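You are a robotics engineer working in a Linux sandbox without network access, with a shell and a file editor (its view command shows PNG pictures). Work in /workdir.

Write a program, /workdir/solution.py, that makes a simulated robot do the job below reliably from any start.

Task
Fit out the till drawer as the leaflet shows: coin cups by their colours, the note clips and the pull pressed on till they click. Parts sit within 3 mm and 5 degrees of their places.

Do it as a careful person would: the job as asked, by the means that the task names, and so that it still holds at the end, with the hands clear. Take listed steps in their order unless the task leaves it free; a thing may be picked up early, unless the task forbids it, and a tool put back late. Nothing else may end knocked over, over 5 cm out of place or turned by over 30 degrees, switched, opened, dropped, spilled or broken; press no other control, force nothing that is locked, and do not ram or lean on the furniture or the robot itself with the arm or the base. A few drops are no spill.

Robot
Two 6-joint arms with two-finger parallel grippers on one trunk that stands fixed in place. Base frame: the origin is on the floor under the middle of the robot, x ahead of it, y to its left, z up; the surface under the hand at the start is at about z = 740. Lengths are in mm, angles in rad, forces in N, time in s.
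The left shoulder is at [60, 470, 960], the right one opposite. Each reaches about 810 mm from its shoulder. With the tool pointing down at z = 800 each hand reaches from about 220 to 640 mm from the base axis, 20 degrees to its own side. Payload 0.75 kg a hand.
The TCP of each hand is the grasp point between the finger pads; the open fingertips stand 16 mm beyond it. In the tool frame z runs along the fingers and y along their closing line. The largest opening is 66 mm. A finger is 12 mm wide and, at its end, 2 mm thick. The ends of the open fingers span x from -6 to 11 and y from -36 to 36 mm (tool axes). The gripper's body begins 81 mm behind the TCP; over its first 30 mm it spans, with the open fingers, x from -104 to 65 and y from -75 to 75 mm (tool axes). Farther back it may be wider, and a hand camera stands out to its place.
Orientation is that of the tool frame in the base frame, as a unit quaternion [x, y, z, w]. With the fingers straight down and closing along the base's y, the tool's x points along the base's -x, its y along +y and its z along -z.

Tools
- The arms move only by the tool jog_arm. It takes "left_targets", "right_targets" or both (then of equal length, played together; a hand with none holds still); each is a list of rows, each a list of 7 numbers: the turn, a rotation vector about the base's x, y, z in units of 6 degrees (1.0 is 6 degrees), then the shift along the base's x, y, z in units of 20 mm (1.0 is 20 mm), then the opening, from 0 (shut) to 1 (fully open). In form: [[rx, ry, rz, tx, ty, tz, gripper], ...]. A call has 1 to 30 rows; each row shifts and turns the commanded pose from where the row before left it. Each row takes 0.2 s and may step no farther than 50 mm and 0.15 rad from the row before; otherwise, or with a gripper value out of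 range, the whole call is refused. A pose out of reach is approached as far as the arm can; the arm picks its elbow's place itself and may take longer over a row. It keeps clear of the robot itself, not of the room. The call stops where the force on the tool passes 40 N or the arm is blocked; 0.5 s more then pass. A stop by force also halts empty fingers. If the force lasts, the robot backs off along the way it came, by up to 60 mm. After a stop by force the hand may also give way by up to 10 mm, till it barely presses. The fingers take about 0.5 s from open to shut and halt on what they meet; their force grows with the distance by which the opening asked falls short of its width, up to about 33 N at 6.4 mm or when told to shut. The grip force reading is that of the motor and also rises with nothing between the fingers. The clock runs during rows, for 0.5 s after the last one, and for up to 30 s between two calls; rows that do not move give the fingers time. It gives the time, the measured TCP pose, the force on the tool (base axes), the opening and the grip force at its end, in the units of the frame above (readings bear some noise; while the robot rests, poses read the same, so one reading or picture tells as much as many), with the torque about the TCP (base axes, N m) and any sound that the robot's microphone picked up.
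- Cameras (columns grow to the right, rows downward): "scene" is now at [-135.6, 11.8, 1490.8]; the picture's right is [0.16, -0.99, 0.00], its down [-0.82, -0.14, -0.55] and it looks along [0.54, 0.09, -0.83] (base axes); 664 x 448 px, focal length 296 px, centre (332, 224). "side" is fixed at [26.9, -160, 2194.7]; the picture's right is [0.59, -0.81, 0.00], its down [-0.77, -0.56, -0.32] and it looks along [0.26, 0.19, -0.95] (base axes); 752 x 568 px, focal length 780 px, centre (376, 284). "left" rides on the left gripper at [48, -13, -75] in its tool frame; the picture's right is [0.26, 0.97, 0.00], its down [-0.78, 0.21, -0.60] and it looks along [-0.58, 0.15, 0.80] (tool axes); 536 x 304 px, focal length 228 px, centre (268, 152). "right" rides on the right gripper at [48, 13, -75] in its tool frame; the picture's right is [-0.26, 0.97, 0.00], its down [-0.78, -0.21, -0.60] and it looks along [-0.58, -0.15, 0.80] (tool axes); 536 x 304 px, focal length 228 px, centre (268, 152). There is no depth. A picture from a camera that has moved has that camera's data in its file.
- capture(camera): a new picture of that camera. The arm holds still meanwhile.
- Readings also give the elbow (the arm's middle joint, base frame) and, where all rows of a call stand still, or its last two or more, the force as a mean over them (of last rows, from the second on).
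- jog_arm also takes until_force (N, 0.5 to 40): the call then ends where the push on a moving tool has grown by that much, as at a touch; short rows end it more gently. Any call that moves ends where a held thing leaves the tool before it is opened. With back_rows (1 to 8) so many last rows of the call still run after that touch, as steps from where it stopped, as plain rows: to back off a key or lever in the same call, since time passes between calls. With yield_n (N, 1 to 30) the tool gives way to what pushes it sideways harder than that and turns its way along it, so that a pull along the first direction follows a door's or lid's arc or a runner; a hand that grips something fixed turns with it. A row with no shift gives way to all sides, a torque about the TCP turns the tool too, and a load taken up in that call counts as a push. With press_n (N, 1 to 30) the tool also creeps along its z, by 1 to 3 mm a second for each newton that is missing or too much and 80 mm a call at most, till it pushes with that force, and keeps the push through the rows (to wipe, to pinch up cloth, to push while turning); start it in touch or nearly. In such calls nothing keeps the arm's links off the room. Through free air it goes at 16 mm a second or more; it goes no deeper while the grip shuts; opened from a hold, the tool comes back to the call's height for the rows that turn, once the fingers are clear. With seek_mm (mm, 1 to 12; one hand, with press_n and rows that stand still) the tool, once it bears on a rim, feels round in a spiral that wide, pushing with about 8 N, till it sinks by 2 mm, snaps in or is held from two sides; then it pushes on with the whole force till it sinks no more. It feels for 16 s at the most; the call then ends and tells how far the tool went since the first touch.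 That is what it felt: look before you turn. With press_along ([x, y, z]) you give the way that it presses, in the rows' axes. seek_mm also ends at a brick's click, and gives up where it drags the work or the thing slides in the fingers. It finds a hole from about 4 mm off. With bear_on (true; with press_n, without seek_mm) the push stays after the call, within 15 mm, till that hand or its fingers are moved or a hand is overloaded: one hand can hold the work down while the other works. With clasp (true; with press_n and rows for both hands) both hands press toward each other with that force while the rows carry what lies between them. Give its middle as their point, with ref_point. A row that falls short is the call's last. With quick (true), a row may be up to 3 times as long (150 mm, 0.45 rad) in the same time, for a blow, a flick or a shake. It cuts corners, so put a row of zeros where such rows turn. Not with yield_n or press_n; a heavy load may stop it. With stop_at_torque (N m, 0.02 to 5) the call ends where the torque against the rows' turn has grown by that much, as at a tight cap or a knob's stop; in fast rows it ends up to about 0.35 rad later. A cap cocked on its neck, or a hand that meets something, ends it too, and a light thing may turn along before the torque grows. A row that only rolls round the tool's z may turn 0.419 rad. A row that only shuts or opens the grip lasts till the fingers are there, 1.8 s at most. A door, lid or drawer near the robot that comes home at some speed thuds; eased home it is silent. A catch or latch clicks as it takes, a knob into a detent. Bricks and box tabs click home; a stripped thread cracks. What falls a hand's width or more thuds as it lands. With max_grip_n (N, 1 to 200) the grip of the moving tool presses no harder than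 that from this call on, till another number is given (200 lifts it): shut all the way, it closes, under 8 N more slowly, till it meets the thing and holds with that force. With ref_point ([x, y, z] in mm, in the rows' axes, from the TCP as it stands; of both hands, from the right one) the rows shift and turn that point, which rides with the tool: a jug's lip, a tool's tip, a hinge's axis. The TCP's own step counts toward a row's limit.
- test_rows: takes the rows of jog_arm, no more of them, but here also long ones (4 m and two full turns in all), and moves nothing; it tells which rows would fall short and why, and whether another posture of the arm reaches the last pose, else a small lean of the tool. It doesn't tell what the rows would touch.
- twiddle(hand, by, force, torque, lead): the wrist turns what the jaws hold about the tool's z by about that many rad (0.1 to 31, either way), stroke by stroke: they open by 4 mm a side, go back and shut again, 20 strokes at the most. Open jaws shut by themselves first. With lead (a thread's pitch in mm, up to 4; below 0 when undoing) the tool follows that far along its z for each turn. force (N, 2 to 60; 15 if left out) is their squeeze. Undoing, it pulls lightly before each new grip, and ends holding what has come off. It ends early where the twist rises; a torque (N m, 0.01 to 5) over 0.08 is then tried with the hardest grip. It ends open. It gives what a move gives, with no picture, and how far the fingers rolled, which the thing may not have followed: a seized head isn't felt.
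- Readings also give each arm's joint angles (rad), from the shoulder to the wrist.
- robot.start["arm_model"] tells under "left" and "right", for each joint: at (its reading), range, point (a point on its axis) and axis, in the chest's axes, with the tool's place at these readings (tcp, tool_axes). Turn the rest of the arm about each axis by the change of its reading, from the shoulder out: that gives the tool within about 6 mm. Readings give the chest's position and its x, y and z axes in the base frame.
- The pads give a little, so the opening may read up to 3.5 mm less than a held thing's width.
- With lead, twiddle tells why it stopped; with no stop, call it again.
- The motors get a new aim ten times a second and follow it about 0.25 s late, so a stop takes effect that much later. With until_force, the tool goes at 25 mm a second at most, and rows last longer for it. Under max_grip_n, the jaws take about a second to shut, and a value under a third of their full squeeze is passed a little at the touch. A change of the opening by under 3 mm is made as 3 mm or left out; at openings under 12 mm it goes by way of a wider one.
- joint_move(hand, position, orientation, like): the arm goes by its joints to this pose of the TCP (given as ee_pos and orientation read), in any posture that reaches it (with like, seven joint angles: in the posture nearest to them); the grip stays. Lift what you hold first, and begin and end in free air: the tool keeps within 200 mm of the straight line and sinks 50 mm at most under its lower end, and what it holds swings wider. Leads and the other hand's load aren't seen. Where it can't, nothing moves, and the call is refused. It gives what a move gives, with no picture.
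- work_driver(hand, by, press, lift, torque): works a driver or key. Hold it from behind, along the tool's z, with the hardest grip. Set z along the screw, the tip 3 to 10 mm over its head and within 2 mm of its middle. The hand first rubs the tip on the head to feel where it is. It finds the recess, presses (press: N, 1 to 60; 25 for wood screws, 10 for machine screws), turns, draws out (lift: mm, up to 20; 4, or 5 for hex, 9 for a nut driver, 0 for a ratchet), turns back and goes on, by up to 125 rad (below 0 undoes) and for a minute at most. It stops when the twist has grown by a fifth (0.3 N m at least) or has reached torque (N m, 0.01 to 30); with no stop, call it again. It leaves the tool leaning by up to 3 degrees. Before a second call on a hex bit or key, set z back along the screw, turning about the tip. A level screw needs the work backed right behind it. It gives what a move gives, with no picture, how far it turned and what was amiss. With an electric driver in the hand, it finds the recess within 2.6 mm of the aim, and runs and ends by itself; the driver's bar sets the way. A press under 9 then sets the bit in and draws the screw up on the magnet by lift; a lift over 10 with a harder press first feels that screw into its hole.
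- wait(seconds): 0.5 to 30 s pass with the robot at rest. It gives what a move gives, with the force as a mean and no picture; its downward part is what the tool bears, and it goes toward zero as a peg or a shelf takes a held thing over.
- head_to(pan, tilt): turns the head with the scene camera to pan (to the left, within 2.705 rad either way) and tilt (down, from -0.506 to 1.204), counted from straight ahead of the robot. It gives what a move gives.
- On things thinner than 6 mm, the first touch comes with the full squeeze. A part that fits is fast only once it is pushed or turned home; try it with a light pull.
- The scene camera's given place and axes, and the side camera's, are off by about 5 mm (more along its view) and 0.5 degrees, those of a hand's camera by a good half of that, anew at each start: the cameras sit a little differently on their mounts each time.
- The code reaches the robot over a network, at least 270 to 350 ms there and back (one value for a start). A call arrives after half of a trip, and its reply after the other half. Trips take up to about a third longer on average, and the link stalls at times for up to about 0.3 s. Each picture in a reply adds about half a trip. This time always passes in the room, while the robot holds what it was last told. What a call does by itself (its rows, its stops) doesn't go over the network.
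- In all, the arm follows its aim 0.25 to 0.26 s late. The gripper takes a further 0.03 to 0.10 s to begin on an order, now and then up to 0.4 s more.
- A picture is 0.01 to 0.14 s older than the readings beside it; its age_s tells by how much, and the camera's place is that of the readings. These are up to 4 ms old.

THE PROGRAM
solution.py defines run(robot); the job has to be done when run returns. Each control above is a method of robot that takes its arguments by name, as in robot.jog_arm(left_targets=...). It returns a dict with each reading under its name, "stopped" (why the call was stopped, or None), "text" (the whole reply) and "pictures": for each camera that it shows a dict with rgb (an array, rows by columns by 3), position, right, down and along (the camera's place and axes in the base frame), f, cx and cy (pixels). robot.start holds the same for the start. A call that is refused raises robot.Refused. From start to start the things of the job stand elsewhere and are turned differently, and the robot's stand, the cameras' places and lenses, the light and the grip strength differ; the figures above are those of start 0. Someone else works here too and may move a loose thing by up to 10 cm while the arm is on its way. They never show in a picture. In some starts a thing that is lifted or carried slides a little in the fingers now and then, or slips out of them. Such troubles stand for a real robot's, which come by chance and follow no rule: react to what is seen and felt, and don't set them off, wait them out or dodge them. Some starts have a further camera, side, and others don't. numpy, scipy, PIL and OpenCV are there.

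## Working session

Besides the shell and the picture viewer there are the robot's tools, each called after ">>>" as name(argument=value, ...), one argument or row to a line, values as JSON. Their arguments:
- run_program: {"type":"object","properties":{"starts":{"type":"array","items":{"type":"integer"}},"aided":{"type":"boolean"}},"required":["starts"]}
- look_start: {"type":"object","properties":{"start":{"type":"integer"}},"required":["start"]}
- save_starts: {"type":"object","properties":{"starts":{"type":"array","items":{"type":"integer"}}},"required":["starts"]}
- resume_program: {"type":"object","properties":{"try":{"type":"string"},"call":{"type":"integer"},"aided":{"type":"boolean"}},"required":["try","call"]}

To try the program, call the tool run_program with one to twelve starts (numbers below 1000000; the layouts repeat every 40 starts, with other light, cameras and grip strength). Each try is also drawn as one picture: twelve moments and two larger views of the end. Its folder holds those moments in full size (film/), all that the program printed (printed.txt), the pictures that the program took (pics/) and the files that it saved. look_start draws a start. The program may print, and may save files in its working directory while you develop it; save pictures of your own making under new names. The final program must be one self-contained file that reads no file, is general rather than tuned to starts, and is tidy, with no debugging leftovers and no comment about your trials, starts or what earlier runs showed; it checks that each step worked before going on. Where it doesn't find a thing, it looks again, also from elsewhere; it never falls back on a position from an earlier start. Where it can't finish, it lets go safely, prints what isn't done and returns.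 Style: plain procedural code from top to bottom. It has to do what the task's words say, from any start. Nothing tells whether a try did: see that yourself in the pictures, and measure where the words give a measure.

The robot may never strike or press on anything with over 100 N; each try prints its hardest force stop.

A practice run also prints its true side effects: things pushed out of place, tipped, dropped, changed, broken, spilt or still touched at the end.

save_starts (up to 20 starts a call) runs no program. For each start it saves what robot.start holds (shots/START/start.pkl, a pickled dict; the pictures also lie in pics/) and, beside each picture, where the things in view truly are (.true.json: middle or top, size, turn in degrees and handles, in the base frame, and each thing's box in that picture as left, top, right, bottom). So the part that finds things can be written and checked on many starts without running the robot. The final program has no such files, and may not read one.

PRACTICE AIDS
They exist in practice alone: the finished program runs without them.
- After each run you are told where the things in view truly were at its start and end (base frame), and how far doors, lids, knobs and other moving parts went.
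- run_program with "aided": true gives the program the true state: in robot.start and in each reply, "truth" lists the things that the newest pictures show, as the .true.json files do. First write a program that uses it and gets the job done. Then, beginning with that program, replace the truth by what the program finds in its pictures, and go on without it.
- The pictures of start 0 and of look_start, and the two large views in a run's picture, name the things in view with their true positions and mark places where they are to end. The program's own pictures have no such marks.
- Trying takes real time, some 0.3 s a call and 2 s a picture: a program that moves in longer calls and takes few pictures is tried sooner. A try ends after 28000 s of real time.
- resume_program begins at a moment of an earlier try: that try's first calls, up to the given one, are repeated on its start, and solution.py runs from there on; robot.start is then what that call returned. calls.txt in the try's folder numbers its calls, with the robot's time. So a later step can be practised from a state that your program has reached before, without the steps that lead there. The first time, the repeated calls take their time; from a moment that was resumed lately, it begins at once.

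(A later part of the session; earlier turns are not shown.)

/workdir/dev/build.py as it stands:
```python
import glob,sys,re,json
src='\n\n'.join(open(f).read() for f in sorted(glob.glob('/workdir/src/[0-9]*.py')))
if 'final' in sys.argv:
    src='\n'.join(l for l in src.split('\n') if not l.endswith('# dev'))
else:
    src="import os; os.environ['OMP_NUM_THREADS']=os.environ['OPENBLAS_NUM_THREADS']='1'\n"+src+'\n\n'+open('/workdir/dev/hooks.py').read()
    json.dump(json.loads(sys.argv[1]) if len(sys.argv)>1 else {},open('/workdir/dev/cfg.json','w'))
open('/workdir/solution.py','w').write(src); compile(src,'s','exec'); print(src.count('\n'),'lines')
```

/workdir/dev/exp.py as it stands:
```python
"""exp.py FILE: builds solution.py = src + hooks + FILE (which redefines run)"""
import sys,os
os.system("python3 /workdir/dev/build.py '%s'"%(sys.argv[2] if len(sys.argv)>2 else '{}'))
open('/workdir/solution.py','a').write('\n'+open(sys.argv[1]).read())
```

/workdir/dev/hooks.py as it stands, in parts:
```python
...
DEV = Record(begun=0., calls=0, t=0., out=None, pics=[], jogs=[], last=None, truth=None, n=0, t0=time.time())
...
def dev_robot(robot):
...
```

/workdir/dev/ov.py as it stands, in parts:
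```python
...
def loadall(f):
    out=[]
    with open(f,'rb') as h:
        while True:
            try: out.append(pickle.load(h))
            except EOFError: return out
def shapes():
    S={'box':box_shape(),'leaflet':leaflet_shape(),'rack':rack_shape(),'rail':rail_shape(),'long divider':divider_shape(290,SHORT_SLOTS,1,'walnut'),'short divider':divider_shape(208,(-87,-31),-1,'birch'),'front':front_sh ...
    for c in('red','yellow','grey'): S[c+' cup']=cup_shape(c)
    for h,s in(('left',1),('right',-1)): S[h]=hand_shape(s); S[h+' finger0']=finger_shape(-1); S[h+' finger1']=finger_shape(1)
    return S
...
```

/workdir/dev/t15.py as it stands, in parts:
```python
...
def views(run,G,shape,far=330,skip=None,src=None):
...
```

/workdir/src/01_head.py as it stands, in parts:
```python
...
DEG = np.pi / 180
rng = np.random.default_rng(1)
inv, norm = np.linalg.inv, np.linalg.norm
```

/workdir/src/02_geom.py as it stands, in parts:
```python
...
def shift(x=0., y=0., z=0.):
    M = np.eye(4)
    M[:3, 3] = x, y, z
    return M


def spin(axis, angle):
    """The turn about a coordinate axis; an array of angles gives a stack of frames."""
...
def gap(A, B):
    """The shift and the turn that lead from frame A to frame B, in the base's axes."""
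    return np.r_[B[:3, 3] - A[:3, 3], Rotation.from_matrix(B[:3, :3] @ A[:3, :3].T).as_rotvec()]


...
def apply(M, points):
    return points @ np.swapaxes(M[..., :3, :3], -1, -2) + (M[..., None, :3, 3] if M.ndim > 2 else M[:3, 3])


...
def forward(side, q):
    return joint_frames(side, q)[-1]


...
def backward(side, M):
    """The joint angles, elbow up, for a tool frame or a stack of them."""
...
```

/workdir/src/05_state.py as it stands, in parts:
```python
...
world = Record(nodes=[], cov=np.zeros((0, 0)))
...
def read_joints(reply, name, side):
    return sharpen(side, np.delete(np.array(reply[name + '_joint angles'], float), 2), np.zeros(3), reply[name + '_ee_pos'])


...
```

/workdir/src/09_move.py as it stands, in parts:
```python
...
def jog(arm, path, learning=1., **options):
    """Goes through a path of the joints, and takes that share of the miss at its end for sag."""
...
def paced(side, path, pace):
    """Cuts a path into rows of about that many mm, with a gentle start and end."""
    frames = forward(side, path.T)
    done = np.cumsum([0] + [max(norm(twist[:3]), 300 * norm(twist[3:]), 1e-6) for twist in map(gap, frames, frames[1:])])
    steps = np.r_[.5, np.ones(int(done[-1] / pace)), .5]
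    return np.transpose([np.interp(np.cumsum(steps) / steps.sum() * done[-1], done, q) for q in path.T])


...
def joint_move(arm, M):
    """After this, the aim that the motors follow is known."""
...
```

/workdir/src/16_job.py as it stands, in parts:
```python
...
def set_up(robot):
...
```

```bash
cd /workdir; R=runs/018_start40; cat $R/printed.txt | tail; grep -v "fit \|finds\|detect\|way round\|truth\|reply" $R/trace.txt | cut -c1-170 | head -150
```

```text
256 450 STEP 2 short divider cpu 3 real 716
256 450 pick cost 6.14 ['short divider', 'right'] [np.int64(68), 13]
262 465 pick cost 6.14 ['short divider', 'right'] [np.int64(69), 13]
266 470 pick cost 7.63 ['short divider', 'right'] [np.int64(135), 13]
270 475 pick cost 7.63 ['short divider', 'right'] [np.int64(135), 13]
274 481 pick cost 7.88 ['short divider', 'right'] [np.int64(135), 13]
278 486 pick cost 7.87 ['short divider', 'right'] [np.int64(167), 13]
282 490 pick cost 7.73 ['short divider', 'right'] [np.int64(135), 13]
289 500 closed right short divider 6.0 5.1
290 502 direct [inf]
290 502 change 7.4 54 True True
299 518 closed left short divider 6.0 4.8
302 525 direct [0.71]
306 530 doubt 0.63
308 534 aim [-1.38 -2.05 35.6 ] [-0.3  -1.98 35.93]
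310 538 aim [-0.54  1.49 37.08] [ 0.94  1.58 37.51]
312 542 aim [ 0.05  0.21 36.89] [ 0.96  0.27 37.22]
314 546 aim [ 0.32 -0.16 37.17] [ 1.09 -0.12 37.35]
316 550 aim [-1.4  -0.26 34.97] [-1.   -0.17 35.66]
318 554 aim [-1.48 -1.37 35.93] [-1.01 -1.29 36.42]
320 558 aim [ 1.27  1.78 38.09] [ 1.5   1.87 38.85]
322 562 aim [-1.5  -0.26 36.75] [-1.13 -0.22 37.02]
324 566 aim [ 0.73  0.61 38.88] [ 1.19  0.64 39.07]
325 572 pressed 1.52 [-3.1, 4.9, 14.2]
327 572 height 2.4 2.06
332 580 RESULT short divider True [-0.04  1.52 -2.63] [ 0.66  1.81 -0.45]
332 580 STEP 3 short divider cpu 10 real 943
332 580 pick cost 1.43 ['short divider', 'right'] [np.int64(107), 13]
341 596 closed right short divider 6.0 5.1
342 598 direct [1.08]
346 604 doubt 0.68
348 609 doubt 0.48
351 612 aim [-0.24 -0.7  34.46] [ 0.71 -0.66 34.59]
354 617 aim [-1.91  1.05 38.62] [-1.73  1.07 38.77]
356 622 aim [ 0.18  0.6  34.92] [ 0.82  0.72 35.76]
358 626 aim [-1.57  1.   37.91] [-1.24  1.11 38.76]
360 629 aim [-2.49  0.1  37.93] [-1.55  0.22 38.67]
362 633 aim [ 1.88 -0.76 32.79] [ 2.11 -0.74 33.02]
364 637 aim [-1.36 -0.39 38.27] [-1.2  -0.3  38.95]
366 641 aim [-0.8  -0.53 35.67] [-0.57 -0.48 36.03]
367 646 pressed 0.61 [-2.6, -4.4, 13.8]
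369 646 height 0.32 0.7
374 654 RESULT short divider True [-0.1   0.15 -0.88] [ 1.36  0.26 -0.25]
374 654 STEP 4 short divider cpu 11 real 1090
374 654 pick cost 0.27 ['short divider', 'right'] [np.int64(110), 13]
380 665 pick cost 0.06 ['short divider', 'right'] [np.int64(109), 13]
387 676 closed right short divider 6.0 5.1
388 678 direct [0.04]
392 684 doubt 0.62
394 688 aim [ 0.47 -1.96 33.56] [ 1.38 -1.76 35.  ]
396 691 aim [-1.66  4.72 38.15] [-1.15  5.07 40.86]
398 695 aim [-2.61 -2.04 36.81] [-2.34 -1.97 37.28]
400 699 aim [ 0.26  1.37 37.08] [ 0.38  1.47 37.85]
402 703 aim [-0.65  0.61 36.48] [-0.56  0.63 36.66]
403 708 pressed 12.06 [-0.4, -3.1, 13.1]
404 708 height 12.57 0.57
405 726 pressed 11.61 [-0.2, -2.1, 8.8]
406 726 height 15.4 3.12
409 731 doubt 0.9
411 736 doubt 0.55
414 740 aim [-1.16 -0.42 36.6 ] [ 0.28  0.09 40.09]
417 744 aim [-1.51 -0.5  36.94] [ 0.17 -0.26 38.39]
419 749 aim [-0.58 -0.06 35.94] [-0.33 -0.03 36.18]
420 754 pressed 12.63 [-2.5, -3.3, 12.8]
422 754 height 13.54 2.74
423 764 pressed 1.6 [-0.7, -1.5, 3.8]
425 764 height 0.56 1.56
430 771 RESULT short divider True [-0.69  0.39 -2.65] [ 0.61  0.67 -0.61]
430 771 STEP 5 front cpu 14 real 1378
430 771 pick cost 0.03 ['front', 'right'] [np.int64(129), 13]
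436 781 pick cost 0.03 ['front', 'right'] [np.int64(129), 13]
441 792 pick cost 0.03 ['front', 'right'] [np.int64(129), 13]
449 809 closed right front 12.0 11.2
450 811 direct [0.01  inf]
454 818 doubt 3.42
456 823 doubt 0.88
458 828 doubt 0.58
461 832 aim [-0.64 -1.74 48.4 ] [-0.43 -0.64 49.44]
464 836 aim [-0.21 -0.35 48.83] [-0.06  0.19 49.65]
465 843 pressed 31.63 [0.1, -3.8, 12.4]
467 843 height 44.43 3.35
468 861 pressed 33.66 [-3.7, -9.8, 6.1]
470 861 height 46.67 7.37
474 867 doubt 0.63
476 870 doubt 0.52
479 874 aim [ 1.63 -1.19 44.84] [ 2.2  -0.27 48.1 ]
482 879 aim [-2.53  1.68 50.87] [-2.16  2.45 53.23]
484 883 aim [ 1.79 -2.54 46.2 ] [ 1.99 -1.43 47.32]
486 887 aim [ 0.11 -0.65 46.09] [ 0.34 -0.14 47.39]
487 894 pressed 27.48 [0.9, -1.2, 11.9]
489 894 height 45.72 4.89
490 912 pressed 41.2 [0.4, 9.8, 10.3]
492 912 height 46.65 7.77
496 919 doubt 0.95
498 922 doubt 0.73
500 925 doubt 0.6
503 929 aim [ 0.85 -2.54 46.17] [ 2.59 -1.98 56.11]
506 933 aim [-2.29  0.36 45.47] [-1.73  2.22 48.4 ]
508 938 aim [-0.69 -0.36 46.43] [-0.58 -0.1  47.12]
510 942 aim [-0.04 -1.07 47.59] [ 0.13 -0.39 48.49]
512 946 aim [ 0.73 -0.38 48.33] [ 0.82  0.74 48.73]
513 952 pressed 1.03 [0.5, 1.2, 11.5]
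515 952 height 0.67 1.0
524 968 RESULT front True [ 0.23 -1.23  2.3 ] [ 0.78 -0.06  5.45]
536 990 RESULT front True [-0.61 -1.48  1.71] [-0.54  0.08  2.47]
548 1010 RESULT front True [-1.5  -1.16  0.37] [-0.97  0.59  3.6 ]
560 1030 RESULT front True [-1.51 -1.64  1.  ] [-1.09  0.62  3.51]
560 1030 pick cost 1.83 ['front', 'left'] [np.int64(128), 13]
568 1047 closed left front 12.0 11.2
569 1049 direct [0.01  inf]
573 1052 doubt 1.78
575 1057 doubt 0.59
578 1061 aim [-1.42 -1.5  45.68] [-0.95 -0.83 48.43]
581 1066 aim [ 0.02 -0.45 48.53] [ 0.1   0.53 48.81]
582 1072 LIMIT
```

```bash
cd /workdir; R=runs/018_start40; awk '$1>=460 && $1<=560' $R/trace.txt | grep "truth.*front\|truth.*box\|fit . front \|RESULT\|aim\|height" | grep -v again | cut -c1-140; cat dev/t22.py; python3 dev/t22.py 018_start40 349 367
```

```text
460 832     fit r front  n39 s0.68 w0.65 u0 d0.1 
461 832     fit l front  n88 s0.76 w0.74 u0 d0.1 
461 832 aim [-0.64 -1.74 48.4 ] [-0.43 -0.64 49.44]
463 836     fit r front  n38 s0.63 w0.61 u0 d0.0 
464 836     fit l front  n89 s0.74 w0.67 u0 d0.1 
464 836 aim [-0.21 -0.35 48.83] [-0.06  0.19 49.65]
464 836     truth before till drawer box [ 1.7 -0.9  0.1] -93.0 0
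464 836     truth before oak front [ 2.9 -1.1 -0.4] -93.0 90
466 843     fit r front  n38 s0.61 w0.59 u6 d1.2 
467 843     fit l front  n80 s0.72 w0.70 u1 d0.1 
467 843 height 44.43 3.35
467 843     truth pressed till drawer box [ 2.4 -0.7  0.1] -93.0 0
467 843     truth pressed oak front [ 2.  -1.1 -0.3] -93.0 90
469 861     fit r front  n38 s0.53 w0.49 u7 d1.7 
470 861     fit l front  n74 s0.65 w0.59 u0 d0.7 
470 861 height 46.67 7.37
470 861     truth pressed till drawer box [ 1.5 -0.3  0. ] -93.0 0
470 861     truth pressed oak front [ 1.9 -0.1 -0. ] -93.0 90
473 867     fit r front  n36 s0.55 w0.53 u0 d0.0 
474 867     fit l front  n98 s0.71 w0.58 u0 d0.4 
476 870     fit l front  n91 s0.79 w0.75 u1 d0.3 
478 874     fit r front  n36 s0.53 w0.52 u0 d0.1 
479 874     fit l front  n85 s0.78 w0.76 u1 d0.5 
479 874 aim [ 1.63 -1.19 44.84] [ 2.2  -0.27 48.1 ]
481 879     fit r front  n36 s0.53 w0.52 u0 d0.0 
482 879     fit l front  n88 s0.79 w0.75 u1 d1.8 
482 879 aim [-2.53  1.68 50.87] [-2.16  2.45 53.23]
484 883 aim [ 1.79 -2.54 46.2 ] [ 1.99 -1.43 47.32]
486 887 aim [ 0.11 -0.65 46.09] [ 0.34 -0.14 47.39]
486 887     truth before till drawer box [ 1.4 -0.9  0. ] -93.0 0
486 887     truth before oak front [ 2.3 -0.5  0.1] -93.0 90
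488 894     fit r front  n33 s0.40 w0.38 u4 d1.1 
489 894     fit l front  n84 s0.68 w0.63 u1 d0.4 
489 894 height 45.72 4.89
489 894     truth pressed till drawer box [ 2.1 -0.8  0. ] -94.0 0
489 894     truth pressed oak front [ 2.6 -0.1  0.6] -94.0 90
491 912     fit r front  n31 s0.48 w0.45 u3 d1.2 
492 912     fit l front  n89 s0.66 w0.53 u0 d0.2 
492 912 height 46.65 7.77
492 912     truth pressed till drawer box [ 2.1 -0.4  0. ] -93.0 0
492 912     truth pressed oak front [ 2.4 -1.  -0.4] -93.0 90
495 919     fit r front  n31 s0.32 w0.31 u0 d0.1 BAD
496 919     fit l front  n84 s0.70 w0.68 u2 d0.5 
498 922     fit l front  n79 s0.74 w0.70 u2 d0.4 
500 925     fit l front  n100 s0.70 w0.69 u3 d0.6 
502 929     fit r front  n31 s0.53 w0.53 u1 d0.1 
503 929     fit l front  n93 s0.75 w0.73 u1 d2.1 
503 929 aim [ 0.85 -2.54 46.17] [ 2.59 -1.98 56.11]
505 933     fit r front  n32 s0.60 w0.59 u0 d0.0 
506 933     fit l front  n84 s0.74 w0.64 u2 d0.3 
506 933 aim [-2.29  0.36 45.47] [-1.73  2.22 48.4 ]
508 938 aim [-0.69 -0.36 46.43] [-0.58 -0.1  47.12]
510 942 aim [-0.04 -1.07 47.59] [ 0.13 -0.39 48.49]
512 946 aim [ 0.73 -0.38 48.33] [ 0.82  0.74 48.73]
512 946     truth before till drawer box [ 2.1 -0.6  0.1] -92.0 0
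512 946     truth before oak front [ 2.5 -0.9 -0.1] -92.0 89
514 952     fit r front  n27 s0.29 w0.26 u0 d0.4 BAD
515 952     fit l front  n71 s0.70 w0.70 u6 d4.3 
515 952 height 0.67 1.0
515 952     truth pressed till drawer box [ 2.  -0.4  0.1] -92.0 0
515 952     truth pressed oak front [ 2.4 -0.7  0.1] -92.0 90
520 959     fit r front  n74 s0.44 w0.27 u1 d0.8 BAD
524 968     fit r front  n99 s0.54 w0.50 u1 d0.5 
524 968 RESULT front True [ 0.23 -1.23  2.3 ] [ 0.78 -0.06  5.45]
524 968     truth after till drawer box [ 2.1 -0.5  0. ] -92.0 0
524 968     truth after oak front [ 1.5 -0.7  4.3] -92.0 90
533 986     fit r front  n100 s0.64 w0.49 u0 d1.5 
536 990     fit r front  n103 s0.64 w0.50 u1 d0.8 
536 990 RESULT front True [-0.61 -1.48  1.71] [-0.54  0.08  2.47]
536 990     truth after till drawer box [2.1 0.  0.1] -92.0 0
536 990     truth after oak front [ 1.5 -0.   2.5] -92.0 90
545 1006     fit r front  n117 s0.66 w0.60 u1 d0.7 
548 1010     fit r front  n108 s0.68 w0.64 u0 d0.5 
548 1010 RESULT front True [-1.5  -1.16  0.37] [-0.97  0.59  3.6 ]
548 1010     truth after till drawer box [2.3 0.  0. ] -92.0 0
548 1010     truth after oak front [1.2 0.5 2.4] -92.0 90
557 1026     fit r front  n86 s0.70 w0.65 u0 d1.5 
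560 1030     fit r front  n104 s0.65 w0.50 u1 d1.3 
560 1030 RESULT front True [-1.51 -1.64  1.  ] [-1.09  0.62  3.51]
560 1030     truth after till drawer box [2.3 0.2 0. ] -92.0 0
560 1030     truth after oak front [0.9 0.7 2.7] -92.0 90
from ov import *
J=loadall(glob.glob(f'../runs/{sys.argv[1]}*/jogs.pkl')[0]); last={}
np.set_printoptions(precision=1,suppress=True,linewidth=200,floatmode='fixed',sign=' ')
f=lambda v:' '.join('%5.1f'%x for x in v)
for j in J:
    p=last.get(j['side']); last[j['side']]=j
    if p and int(sys.argv[2])<=j['call']<=int(sys.argv[3]):
        print(j['call'],'want',f((j['want']-p['q'])*1e3),'| got',f((j['q']-p['q'])*1e3),'| lag',f((j['aim']-j['q'])*1e3),'| F',f(j['F'][:3]))Traceback (most recent call last):
  File "/workdir/dev/t22.py", line 2, in <module>
    J=loadall(glob.glob(f'../runs/{sys.argv[1]}*/jogs.pkl')[0]); last={}
              ~~~~~~~~~~~~~~~~~~~~~~~~~~~~~~~~~~~~~~~~~~~~~^^^
IndexError: list index out of range
```

```bash
cd /workdir/dev; python3 ov.py 018_start40 2 0.6 463 464 466 467 524 548
```

```text
(no output)
```

View /workdir/v/m.png

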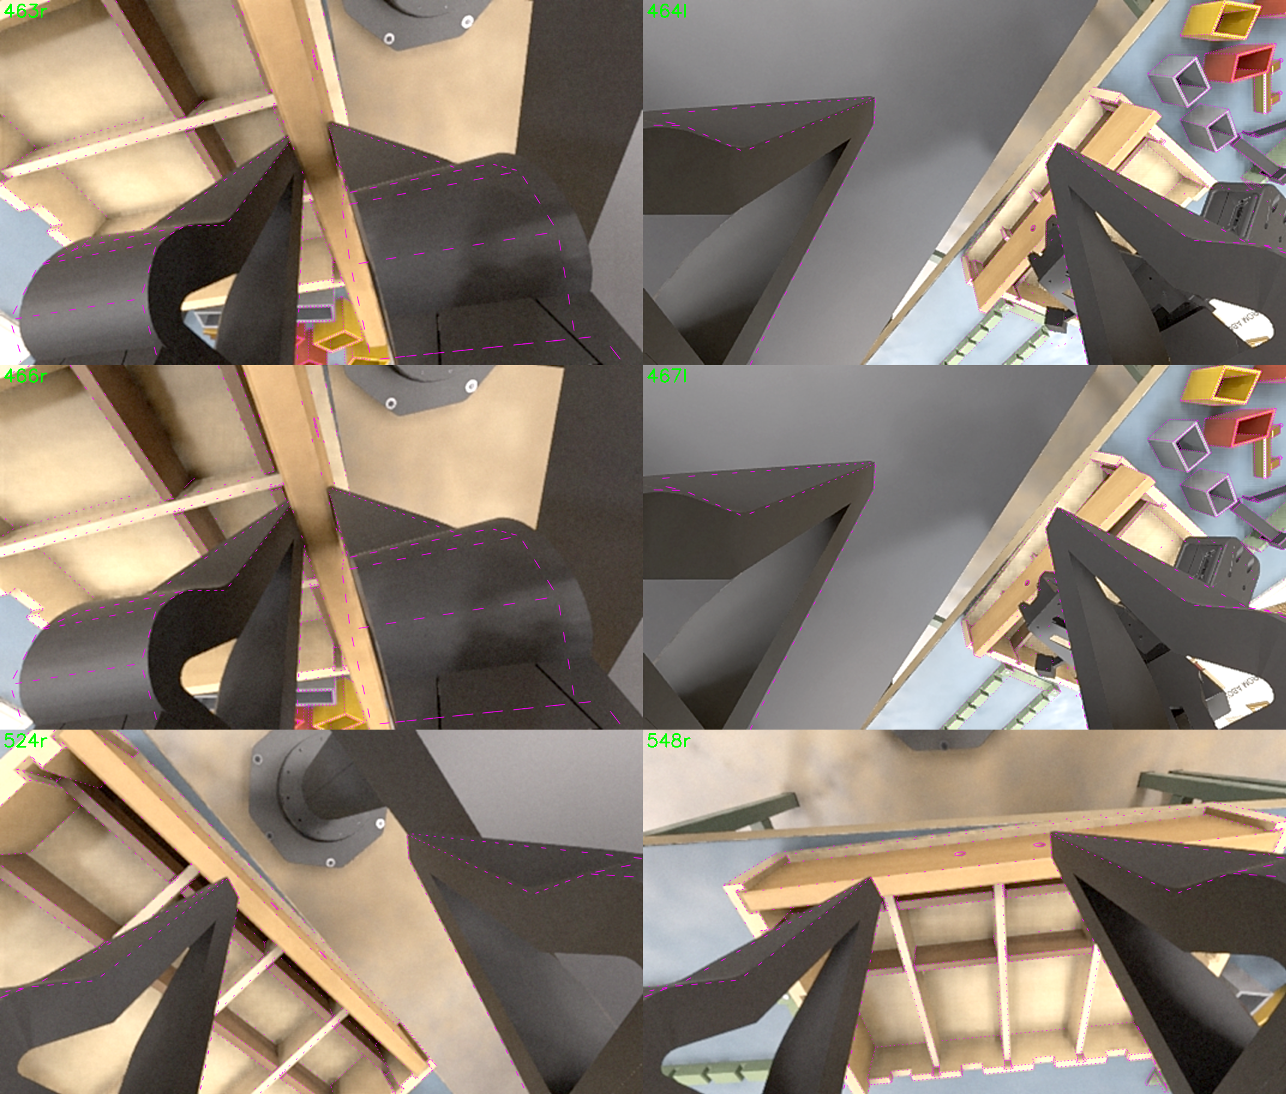

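```bash
cd /workdir/dev; python3 t22.py 018_start40 305 325; echo; python3 t22.py 018_start40 349 367; cat e1.py | head -60
```

```text
305 want   3.4  43.1  22.1 -38.5 -41.7  54.1 | got   7.0  38.1  29.2 -40.2 -41.5  65.0 | lag  10.8  -9.0   1.9 -10.0  -0.3   8.6 | F   1.3  -1.3   3.1
307 want  -2.6  24.5  -2.5 -18.1 -16.7  16.4 | got   1.6  22.9   3.2 -20.6 -18.8  27.0 | lag   6.5  -7.4  -3.8  -7.5   1.9  -1.9 | F   0.2  -0.1   1.2
309 want  -3.8   0.7  -5.5   1.5   1.7 -11.6 | got  -5.8   2.1  -8.3  -0.4   2.5 -20.0 | lag   8.6  -8.8  -1.0  -5.5   1.1   6.5 | F   0.4  -0.3   1.2
311 want   2.6  -1.6   2.4   2.2  -0.4   8.9 | got   3.2   0.7  -0.4  -0.2   1.7   5.0 | lag   7.0 -10.5   0.5  -4.1  -0.6   6.2 | F   1.3  -0.1   1.2
313 want  -0.6  -2.6   3.6   1.7  -1.8   3.3 | got  -0.9  -2.1   1.1   4.0  -2.7  -2.0 | lag   7.6  -9.8   1.5  -7.7   1.3   9.6 | F   1.6  -1.3   1.5
315 want   0.4  -0.5   2.9  -2.5   0.3   5.7 | got  -1.0   3.4   1.3   0.0   3.1   2.0 | lag   8.8 -13.5   1.8  -9.0  -1.9  10.6 | F  -0.3   2.2   1.8
317 want   1.3  -4.1   1.5  -3.3  -2.9   3.9 | got   1.4  -5.3   6.1  -1.5  -3.0   7.0 | lag   8.0 -10.3  -3.6  -9.6  -0.4   5.7 | F  -0.3   2.2   2.3
319 want  -0.2   1.4  -4.4  -1.1  -0.6  -2.5 | got  -2.4   2.3  -9.8  -4.2  -2.4  -2.0 | lag  10.3 -11.8   4.1  -5.5   1.3   6.8 | F   1.2  -0.6   1.5
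321 want   2.3  -1.3   5.4   2.6   2.3  -0.4 | got   1.9  -0.9   6.0   4.2   5.2  -3.0 | lag   9.6 -11.7   0.8  -8.7  -2.5   9.6 | F   0.2   0.7   1.2
323 want   0.0  -0.2  -0.6  -2.1  -3.7   2.8 | got  -1.4  -2.4  -5.0   4.7  -3.7  -2.0 | lag  10.8  -9.3   5.5 -14.7  -1.0  13.0 | F   0.7  -0.4   1.7

349 want   4.2  27.0 -24.8   3.3   4.2   1.0 | got   5.8  32.2 -26.1   0.3   7.3   5.0 | lag   4.4  -7.6 -17.4  -6.8   1.4   4.8 | F  -1.9  -4.3   1.2
352 want  -1.7  -6.8   5.5   3.9  -7.4  -5.2 | got  -3.2  -5.3  -4.6   6.9  -3.4  -9.0 | lag   5.9  -9.1  -7.3  -9.8  -2.6   8.6 | F   0.3   1.4   1.0
355 want   1.1  -3.4  13.6  -3.5  -6.0   4.0 | got  -0.9   2.4   6.4  -0.3  -0.2   2.0 | lag   7.2 -14.2  -5.1 -11.5  -6.3   8.8 | F  -2.5  -6.1   1.6
357 want   2.2  -6.1   7.8  -2.8  -6.0   1.7 | got   1.5  -8.6   7.3  -4.2 -10.4   2.0 | lag   6.9  -8.8  -8.3  -8.6   1.0   7.4 | F   0.4   0.2   2.1
359 want   0.5   1.8   0.9   1.0   3.5   0.2 | got   1.5   0.6  -1.0   0.5   0.6  -2.0 | lag   5.6  -8.9  -6.6  -8.7   1.7   9.8 | F   0.8   0.2   1.3
361 want  -1.0   0.9   2.4   0.6   2.3   2.0 | got  -1.9   0.9  11.9  -2.0  -2.5   4.0 | lag   7.0  -9.4 -17.1  -6.3   5.1   6.7 | F  -3.9  -7.7   0.6
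363 want   1.0   0.4  -9.1   3.5   3.9  -2.5 | got   2.8  -0.9 -12.6  -0.0   6.9   0.0 | lag   4.8  -8.1  -8.9  -4.1  -0.4   5.2 | F   0.0  -0.7   1.5
365 want  -2.1   0.6   4.2   2.1  -1.1  -2.1 | got  -1.4   4.4  -0.3   3.8  -0.0  -2.0 | lag   5.0 -12.5  -6.0  -7.6   0.1   6.3 | F   1.3   1.2   1.1
def run(robot):
    robot = dev_robot(robot); set_up(robot); arm = world.arms[1]
    M0 = shift(400, -30, 880) @ spin(X, 15 * DEG) @ spin(Z, 80 * DEG) @ spin(Y, np.pi)
    jog(arm, paced(arm.side, np.linspace(arm.q, backward(arm.side, M0), 10), 40))
    cur = [forward(arm.side, arm.aim)]; A0 = cur[0]
    def go(frames):
        rows = []
        for M in frames:
            t = gap(cur[0], M); cur[0] = M; rows.append([*t[3:] / (6 * DEG), *t[:3] / 20, 1])
        r = robot.jog_arm(right_targets=rows)
        R = shift(*r['right_ee_pos']); R[:3, :3] = Rotation.from_quat(r['right_orientation']).as_matrix()
        return forward(-1, read_joints(r, 'right', -1))
    def jb(M, scale):
        q = backward(-1, M); b = backward(-1, shift(z=14) @ M) - q
        return q, scale * np.copysign(np.maximum(np.abs(b), [.022, .043, .03, .021, .021, .027]), b)
    def joint(shares, scale=1):
        def f(M):
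            q, b = jb(M, scale); return [forward(-1, q + s * b) for s in shares]
        return f
    def cart(hs): return lambda M: [shift(z=h) @ M for h in hs]
    S = dict(j1=joint([1, 1, 0]), j2=joint([1, 1, .5, 0]), j4=joint([1, 1, .75, .5, .25, 0]), j4w=joint([1, 1, .75, .5, .25, 0, 0, 0, 0, 0]),
             soft=joint([.6, 1, 1, .7, .4, .15, 0]), j10=joint([1, 1, *np.linspace(.9, 0, 10)]), big=joint([.5, 1, 1, .8, .6, .4, .2, 0], 2),
             c4=cart([20, 20, 15, 10, 5, 0]), c10=cart([20, 20, *np.linspace(18, 0, 10)]))
    log = {}
    for name, f in S.items():
        E = []
        for k in range(12):
            t = rng.normal(size=6) * [1, 1, 1, .003, .003, .003] * (k >= 5)
            M = shift(*t[:3]) @ A0; M[:3, :3] = Rotation.from_rotvec(t[3:]).as_matrix() @ M[:3, :3]
            G = go(f(M)); E.append(np.r_[gap(M, G) * [1, 1, 1, 1e3, 1e3, 1e3], 1e3 * (backward(-1, G) - backward(-1, M))])
        E = log[name] = np.array(E)
        print(name, 'same', E[1:5].std(0)[:6].round(1), 'varied', E[4:].std(0)[:6].round(1), 'joints', E[4:].std(0)[6:].round(1))
    pickle.dump(log, open('log.pkl', 'wb'))
```

```bash
cd /workdir; cat runs/017_start41/printed.txt; cd dev; python3 t22.py 018_start40 393 420;  python3 t22.py 018_start40 476 513
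```

```text
j1 same [0.6 0.6 0.8 0.8 1.6 0.4] varied [0.7 0.5 1.1 1.4 1.5 1.7] joints [1.9 3.  3.8 2.3 2.7 3.6]
j2 same [1.  1.1 1.4 2.5 2.6 0.9] varied [0.7 0.5 0.9 1.3 1.7 2.5] joints [1.3 1.9 2.6 1.6 3.1 3.1]
j4 same [0.3 0.2 1.1 0.7 1.5 1.8] varied [0.5 0.7 0.7 1.5 1.4 1.5] joints [1.2 1.5 3.5 0.9 3.3 1.7]
j4w same [1.1 0.7 0.8 0.9 3.  2.5] varied [0.3 0.5 0.5 1.4 2.2 2.5] joints [1.3 1.4 2.5 2.8 1.9 3.2]
soft same [0.2 0.5 0.5 1.8 2.  2.2] varied [0.4 0.5 0.4 1.5 0.9 1.9] joints [1.2 1.7 3.3 1.1 2.7 1.9]
j10 same [0.2 0.6 0.4 1.2 1.6 2.1] varied [0.2 0.3 0.6 0.8 2.  2.8] joints [0.8 0.9 1.9 1.2 2.1 2.3]
big same [0.6 0.3 0.1 1.  0.8 0.2] varied [0.6 0.5 0.7 2.2 2.  1.3] joints [1.4 1.3 3.2 3.1 2.5 2.6]
c4 same [0.2 0.2 0.7 1.1 1.3 0.8] varied [1.6 0.9 1.6 3.4 2.8 4.3] joints [3.1 3.3 3.1 2.2 3.3 3. ]
c10 same [0.3 0.3 0.5 1.  0.8 0.3] varied [0.8 0.4 1.3 2.7 1.2 2. ] joints [1.6 2.6 3.5 1.8 3.6 2. ]
393 want  -2.1  12.8   4.2  10.2  -3.8  -6.1 | got  -1.2  17.4   4.8  11.3   0.8  -1.0 | lag   4.8 -13.1  -6.3   1.2  -1.5  -4.3 | F  -2.5  -3.6  -0.1
395 want  -0.7  -4.8   0.2  -1.4  -4.6  -4.2 | got  -1.9 -10.3  -0.2   0.0  -9.0  -2.0 | lag   6.0  -7.6  -5.9  -0.2   2.8  -6.5 | F   0.5   0.2   1.1
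397 want   4.6   0.6   8.2   6.2   5.2   0.3 | got   8.7   3.2   2.0   7.9   9.7   2.0 | lag   1.3 -13.0   0.2  -1.1  -3.9  -7.1 | F  -2.0  -1.9   1.2
399 want  -4.5  -2.9   6.1  -2.5  -4.4  -2.4 | got  -6.3  -3.6   5.5  -4.7  -5.1  -2.0 | lag   5.2 -11.0  -2.3   1.9  -0.9  -6.7 | F   1.1   1.5   2.4
401 want   1.9   1.0   1.0   3.1   1.2  -0.3 | got   1.3   6.7  -8.8   1.7   7.4   0.0 | lag   4.9 -17.1   7.1   2.2  -7.4  -6.8 | F  -0.9  -2.2   0.8
407 want  -1.3 -67.0  52.3   6.4 -20.3 -13.9 | got  11.2 -44.4  59.4   2.7  -9.5  -7.0 | lag  -7.9 -57.7 -16.9   1.7 -10.1  -6.5 | F   0.7   0.8  -3.8
408 want   6.7  -2.2  -4.9 -56.8 -38.1  47.0 | got   5.6  -6.0  -2.3 -58.8 -40.7  50.0 | lag  -6.8 -53.9 -19.4   2.2 -12.6  -9.6 | F   2.2   0.9  -2.9
410 want 1211.8 528.5 -513.2  64.5 -271.1 -67.2 | got 1215.3 540.2 -511.3  64.1 -272.3 -59.0 | lag  -0.3  -8.1 -25.2   3.7   6.5  -7.8 | F  -3.1   4.0  -1.2
412 want  12.2  -6.2  51.0 -30.4 -58.3  17.6 | got  12.2  -5.7  44.2 -26.2 -50.5  16.0 | lag  -6.8 -33.4  -0.7  -2.0 -20.4  -8.0 | F  -2.8  -3.4   1.4
415 want   4.2  -7.1  21.0 -14.2 -25.7   5.4 | got   4.8 -10.9  26.0 -17.1 -32.6   2.0 | lag  -7.4 -29.7  -5.8   0.9 -13.5  -4.6 | F   2.0   1.7   0.8
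418 want  -2.5   5.5  -7.8   4.7   8.8   2.5 | got  -2.1   5.9  -6.6   5.0   5.7   5.0 | lag  -7.5 -32.0  -4.4  -0.8 -13.9  -8.8 | F  -1.8  -3.0   1.0
477 want   0.2   4.8  33.0  -0.3 -28.2   3.6 | got   1.8   7.2  38.7  -2.7 -27.3   2.0 | lag  -1.1 -36.6  22.0   2.5 -18.6   7.1 | F  -3.6 -10.4  -0.7
480 want  -2.3  -3.8  -1.7   4.1  -3.6   1.1 | got  -2.8  -9.9  -2.6   1.1 -12.2  -2.0 | lag  -0.6 -30.5  22.9   5.5 -10.0  10.2 | F   0.9   0.7   1.3
483 want  -0.7   0.0  12.5   7.1  -1.2  -0.7 | got  -0.6  -7.7  26.8  12.8 -10.8   2.0 | lag  -1.0 -25.8   8.1  -1.7  -4.7   6.0 | F  -4.3  -6.5  -0.4
485 want  -0.1   7.8 -14.8  -5.2   9.4  -2.5 | got  -0.3  13.8 -19.1  -6.1  12.0   0.0 | lag  -0.8 -35.7  19.6   2.0 -12.0   4.8 | F  -2.4  -6.6  -1.0
493 want   1.0 -36.8  15.8  -0.2   1.3 -12.5 | got -16.4 -31.5  64.7   2.2 -19.0 -17.0 | lag  13.1 -59.0 -43.4  -1.1  14.5   3.6 | F   0.2   2.2  -4.9
494 want  35.1 297.7 -439.5 -58.1 420.4  -3.2 | got  26.5 288.8 -443.1 -71.2 419.0  -6.0 | lag  25.1 -29.1 -39.9   7.3  16.0  12.1 | F  -2.2  -5.5  -0.5
497 want -217.2 -72.8 -16.5 109.0  18.6 -261.4 | got -217.1 -78.7  -6.4 100.4  13.5 -255.0 | lag -11.4 -13.2 -29.0   7.8   6.8 -22.2 | F  -0.2  -1.5  -2.7
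499 want 155.0 256.5 -198.4  60.1 -154.0 446.2 | got 155.7 256.0 -184.7  61.4 -161.0 438.0 | lag  -2.0   8.4 -42.7   6.5   8.7  -7.0 | F  -0.3   4.5  -1.8
501 want   3.9 -79.4  52.0  16.2 -122.1  -7.4 | got   4.2 -97.3  81.7  21.1 -127.2  -8.0 | lag  24.8 -32.3 -57.5   7.5  16.1  14.0 | F  -2.2  -6.2  -2.2
504 want  -4.4 -55.2 108.7   7.7 -88.0   4.3 | got  -5.6 -46.6  97.4   7.8 -92.8  -2.0 | lag  26.0 -19.9 -46.2   7.4  20.9  20.3 | F  -0.4  -0.9   0.5
507 want   1.6  -2.0  -0.3  -0.9  14.0   6.7 | got   3.7   4.5  -6.7  -4.8  12.7   9.0 | lag  23.4 -22.1 -45.4  11.3  19.9  14.8 | F  -0.1  -0.4  -0.3
509 want  -2.3  -7.5   8.2   3.9   0.1  -2.2 | got  -1.0  -3.6   4.0   3.6   1.1  -4.0 | lag  23.2 -22.8 -44.5   9.6  18.2  17.8 | F  -4.4  -8.5  -1.2
511 want  -1.1  -4.6   5.1   0.4  -1.9   1.3 | got  -4.0 -10.1  16.8   5.4  -8.5   2.0 | lag  26.7 -15.3 -58.3   4.5  25.3  16.2 | F   1.1   3.2   0.6
```

```bash
cd /workdir/dev; cat > t34.py <<'EOF'
from ov import *
run=glob.glob('/workdir/runs/'+sys.argv[1]+'*')[0].split('/')[-1]; S=shapes(); name=sys.argv[2]
V={v['call']:v for v in loadall(f'/workdir/runs/{run}/views.pkl')}
for c in map(int,sys.argv[3:]):
    v=V[c]; B=dict(v['bodies']); box=B['box']
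    M=max([M for n,M in v['bodies'] if n==name],key=lambda M:M[2,3]); s=S[name]
    P=apply(inv(box)@M,np.array([[s.low[0],0,s.low[2]],[s.high[0],0,s.low[2]],[s.low[0],0,s.high[2]],[s.high[0],0,s.high[2]]]))
    P=P[np.argsort(P[:,2])]
    print(c,v['cam'],P.round(1).tolist(),'roll',(np.arcsin((inv(box)@M)[2,1])/DEG).round(1))
EOF
python3 t34.py 018_start40 front 464 467 470 486 489 492 512 515; python3 ov.py 018_start40 2 0.6 467:268:40r 470:268:40r 489:0:0r 492:0:0r
```

```text
464 left [[144.8, -105.3, 56.8], [-145.2, -104.8, 57.6], [144.9, -105.4, 102.8], [-145.1, -104.9, 103.6]] roll 0.1
467 left [[142.5, -104.1, 24.4], [-146.1, -104.9, 52.4], [147.0, -104.2, 70.2], [-141.7, -105.1, 98.2]] roll 0.2
470 left [[137.6, -104.5, 7.2], [145.2, -104.6, 52.6], [-148.4, -105.4, 54.7], [-140.9, -105.4, 100.0]] roll 0.1
486 right [[-144.7, -105.2, 54.1], [145.3, -105.6, 55.4], [-144.9, -105.1, 100.1], [145.1, -105.6, 101.4]] roll -0.1
489 left [[140.1, -104.3, 17.2], [-147.6, -105.3, 53.7], [145.9, -104.4, 62.8], [-141.8, -105.4, 99.3]] roll 0.1
492 left [[137.3, -103.9, 6.5], [144.9, -104.0, 51.9], [-148.7, -106.1, 54.6], [-141.1, -106.2, 100.0]] roll 0.2
512 right [[145.7, -105.4, 56.4], [-144.3, -104.4, 56.7], [145.8, -105.2, 102.4], [-144.2, -104.3, 102.7]] roll -0.2
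515 left [[-144.0, -104.2, 6.7], [146.0, -104.9, 8.7], [-144.3, -104.4, 52.7], [145.7, -105.0, 54.7]] roll 0.2
```

View /workdir/v/m.png

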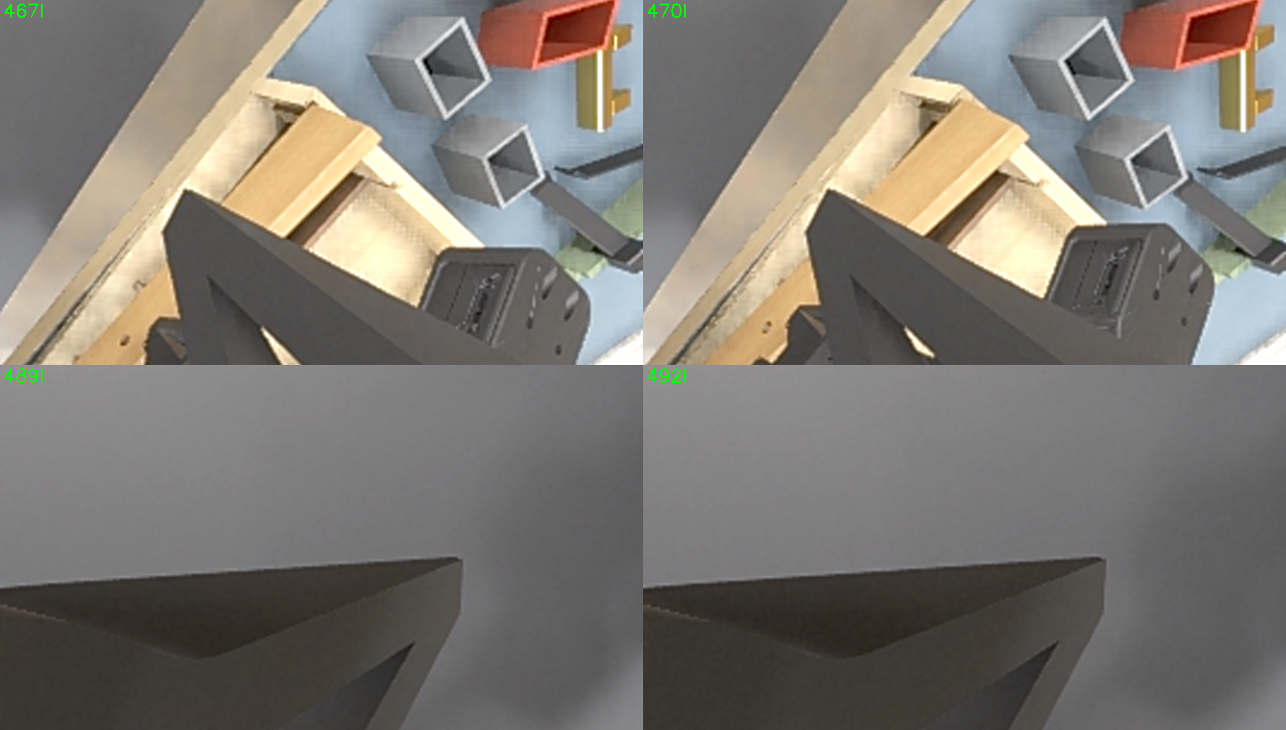

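```bash
cd /workdir; cat > dev/e2.py <<'EOF'
def run(robot):
    robot = dev_robot(robot); DEV.begun = 1e9; set_up(robot); arm = world.arms[1]
    M0 = shift(400, 60, 880) @ spin(X, 15 * DEG) @ spin(Z, 0 * DEG) @ spin(Y, np.pi)
    jog(arm, paced(arm.side, np.linspace(arm.q, backward(arm.side, M0), 10), 40))
    cur = [forward(arm.side, arm.aim)]; A0 = cur[0]; Q0 = arm.aim.copy()
    def go(qs):
        rows = []
        for q in qs:
            M = forward(-1, q); t = gap(cur[0], M); cur[0] = M; rows.append([*t[3:] / (6 * DEG), *t[:3] / 20, 1])
        r = robot.jog_arm(right_targets=rows)
        return read_joints(r, 'right', -1)
    f = lambda v: ' '.join('%5.1f' % x for x in v)
    d = backward(-1, shift(z=14) @ A0) - Q0; print('dir', f(d * 1e3))
    b = np.copysign(np.maximum(np.abs(d), [.022, .043, .03, .021, .021, .027]), d); s = -np.sign(b)
    go([Q0 + b, Q0 + b, Q0 + .5 * b, Q0])
    L = []
    for k in range(36):
        a = Q0 + s * .0012 * k; L.append((a - go([a])) * s * 1e3)
    for j in range(6): print('lag', j, ' '.join('%.0f' % x for x in np.array(L)[:, j]))
    F = np.array([5, 10.5, 6, 2.5, 2.5, 3.5]) / 1000
    S = dict(j10=lambda q: [q + x * b for x in [1, 1, *np.linspace(.9, 0, 10)]],
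             j6=lambda q: [q + x * b for x in [1, 1, *np.linspace(1, 0, 7)[1:]]],
             j20=lambda q: [q + x * b for x in [1, 1, *np.linspace(.95, 0, 20)]],
             dith=lambda q: [q + b, q + b] + [q + (-1) ** k * x * F * s for k, x in enumerate(np.linspace(4, 0, 16))],
             kick=lambda q: [q + b, q + b] + [q + (x * b) - (k % 2) * 1.5 * F * s for k, x in enumerate(np.linspace(.9, 0, 13))],
             backoff=lambda q: [q + x * b for x in [1, 1, *np.linspace(.9, 0, 10)]] + [q - F * s])
    for name, g in S.items():
        E = []
        for k in range(14):
            q = Q0 + rng.normal(size=6) * .003; G = go(g(q))
            E.append(np.r_[gap(forward(-1, q), forward(-1, G)) * [1, 1, 1, 1e3, 1e3, 1e3], 1e3 * (q - G) * s])
        E = np.array(E); print(name, 'cart', f(E.std(0)[:6]), '| joints', f(E.std(0)[6:]), '| mean', f(E.mean(0)[6:]))
EOF
python3 dev/exp.py dev/e2.py '{}'
```

```text
2058 lines
```

>>> run_program(
  starts=[40],
)

```text
start 40: the program ran to its end; ended at 378 s after 126 calls; force stops 0; side effects: none; picture: runs/019_start40/film.png
truly, at the start (base frame, mm): till drawer box middle [541.0, -10.0, 767.0], turned -89.0 degrees; long divider middle [445.0, -248.0, 757.0], turned -5.0 degrees; long divider middle [441.0, -286.0, 757.0], turned -5.0 degrees; short divider middle [438.0, -324.0, 757.0], turned -5.0 degrees; short divider middle [434.0, -362.0, 757.0], turned -5.0 degrees; short divider middle [431.0, -399.0, 757.0], turned -5.0 degrees; oak front middle [449.0, -205.0, 767.0], turned 175.0 degrees; coin cup middle [412.0, 365.0, 760.0], turned -59.0 degrees; coin cup middle [412.0, 497.0, 760.0], turned 122.0 degrees; coin cup middle [333.0, 151.0, 760.0], turned -86.0 degrees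; coin cup middle [351.0, 301.0, 760.0], turned -64.0 degrees; coin cup middle [493.0, 420.0, 760.0], turned -150.0 degrees; coin cup middle [331.0, 374.0, 760.0], turned 58.0 degrees; coin cup middle [360.0, 232.0, 760.0], turned -104.0 degrees; coin cup middle [452.0, 216.0, 760.0], turned -107.0 degrees; brass pull middle [346.0, 54.0, 748.0], turned -91.0 degrees
truly, at the end (base frame, mm): till drawer box middle [541.0, -10.0, 767.0], turned -89.0 degrees; long divider middle [445.0, -248.0, 757.0], turned -5.0 degrees; long divider middle [441.0, -286.0, 757.0], turned -5.0 degrees; short divider middle [438.0, -324.0, 757.0], turned -5.0 degrees; short divider middle [434.0, -362.0, 757.0], turned -5.0 degrees; short divider middle [431.0, -399.0, 757.0], turned -5.0 degrees; oak front middle [449.0, -205.0, 767.0], turned 175.0 degrees; coin cup middle [412.0, 365.0, 760.0], turned -59.0 degrees; coin cup middle [412.0, 497.0, 760.0], turned 122.0 degrees; coin cup middle [333.0, 151.0, 760.0], turned -86.0 degrees; coin cup middle [351.0, 301.0, 760.0], turned -64.0 degrees; coin cup middle [493.0, 420.0, 760.0], turned -150.0 degrees; coin cup middle [331.0, 374.0, 760.0], turned 58.0 degrees; coin cup middle [360.0, 232.0, 760.0], turned -104.0 degrees; coin cup middle [452.0, 216.0, 760.0], turned -107.0 degrees; brass pull middle [346.0, 54.0, 748.0], turned -91.0 degrees
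dir   0.0  10.3 -66.9  -1.4  56.0   8.8
lag 0 3 4 5 6 2 3 4 5 5 6 5 7 5 5 5 6 4 5 4 5 6 6 4 5 3 4 6 7 5 4 5 6 6 4 5 5
lag 1 34 35 37 38 38 39 40 42 38 37 38 40 34 33 35 36 37 38 38 33 34 33 33 35 36 31 32 32 35 36 37 39 40 33 33 32
lag 2 -18 -17 -16 -15 -15 -14 -5 -5 -15 -18 -14 -9 -21 -23 -20 -18 -1 -7 -3 -27 -26 -23 -23 -21 -21 -30 -31 -30 -27 -25 -24 -23 -22 -30 -32 -33
lag 3 5 6 7 8 -3 -1 -0 1 2 3 5 6 1 1 2 4 1 -1 0 1 3 4 -1 -1 0 1 3 4 2 -1 0 2 3 -3 -2 -1
lag 4 -6 -5 -0 1 -5 -4 6 1 -5 -5 3 6 -9 -8 -1 0 7 3 11 -14 -9 -8 -4 -5 -5 -14 -13 -9 -6 -10 -8 -7 -5 -17 -18 -15
lag 5 6 7 7 8 4 5 6 8 6 7 8 9 5 3 4 5 4 6 7 5 6 5 5 5 4 3 4 6 5 3 4 5 7 1 2 1
j10 cart   0.8   1.0   1.2   3.0   2.3   1.3 | joints   1.7   9.9  18.0   2.6   9.7   2.9 | mean   4.5  35.5 -26.3  -3.6 -15.9  -2.5
j6 cart   0.7   0.5   0.8   2.7   1.8   1.3 | joints   1.3   5.1   9.4   1.5   6.5   1.9 | mean   3.7  45.0 -11.6  -2.5 -10.0  -2.0
j20 cart   0.7   0.9   3.9   3.0   2.6   3.3 | joints   1.6   9.5  15.0   3.1  10.6   4.1 | mean   1.4  29.6 -18.2  -1.6  -3.3   2.5
dith cart   1.0   1.1   4.6   6.2   4.8   2.1 | joints   1.4   8.3  15.8   1.7   9.2   2.2 | mean  -6.4   0.3 -35.7  -2.8  -6.3  -1.4
kick cart   0.7   0.8   2.0   2.3   1.7   2.3 | joints   1.6   7.5  16.4   1.8  10.4   3.7 | mean  -3.4  15.0 -32.7  -1.6  -6.5  -1.3
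backoff cart   0.6   0.7   2.1   2.3   1.8   3.1 | joints   1.0   4.1  11.7   1.6   8.2   2.9 | mean  -3.6  18.6 -43.1  -1.1 -18.9  -5.7
```

```bash
cd /workdir; cat > dev/e3.py <<'EOF'
def run(robot):
    robot = dev_robot(robot); DEV.begun = 1e9; set_up(robot); arm = world.arms[1]
    M0 = shift(400, -120, 860) @ spin(Z, 0 * DEG) @ spin(Y, np.pi)
    jog(arm, paced(arm.side, np.linspace(arm.q, backward(arm.side, M0), 10), 40))
    log = {}
    def meas(r):
        q = read_joints(r, 'right', -1); return np.r_[gap(M0, forward(-1, q)) * [1, 1, 1, 1e3, 1e3, 1e3], q * 1e3]
    def go(rows): return meas(robot.jog_arm(right_targets=[[*r, 1] for r in rows]))
    def show(name, E, cols=range(6)):
        E = log[name] = np.array(E); print(name)
        for j in cols: print('  ', 'xyzabc012345'[j], ' '.join('%.1f' % x for x in E[:, j] - E[0, j]))
    go([[0, 0, 0, .25, 0, 0]] * 3)
    show('zero', [go([[0] * 6]) for k in range(8)], range(3))
    show('x .25mm', [go([[0, 0, 0, .0125, 0, 0]]) for k in range(26)], range(12))
    loop = [[0, 0, 0, -.5, -.5, 1], [0] * 6] + [[0, 0, 0, .1, .1, -.2]] * 5
    show('loop round', [go(loop) for k in range(12)], range(12))
    t = np.array([.0437, .0213, .0371, .0937, .1133, -.1871])
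    show('loop odd', [go([-5 * t, 0 * t] + [t] * 5) for k in range(12)], range(6))
    def jm(M): return meas(robot.joint_move(hand='right', position=M[:3, 3].tolist(), orientation=Rotation.from_matrix(M[:3, :3]).as_quat().tolist()))
    q = backward(-1, M0); B = forward(-1, q + [.03, -.05, -.04, .03, .03, .03])
    show('joint_move', [(jm(B), jm(M0))[1] for k in range(10)], range(12))
    pickle.dump(log, open('log.pkl', 'wb'))
EOF
python3 dev/exp.py dev/e3.py '{}'
```

```text
2058 lines
```

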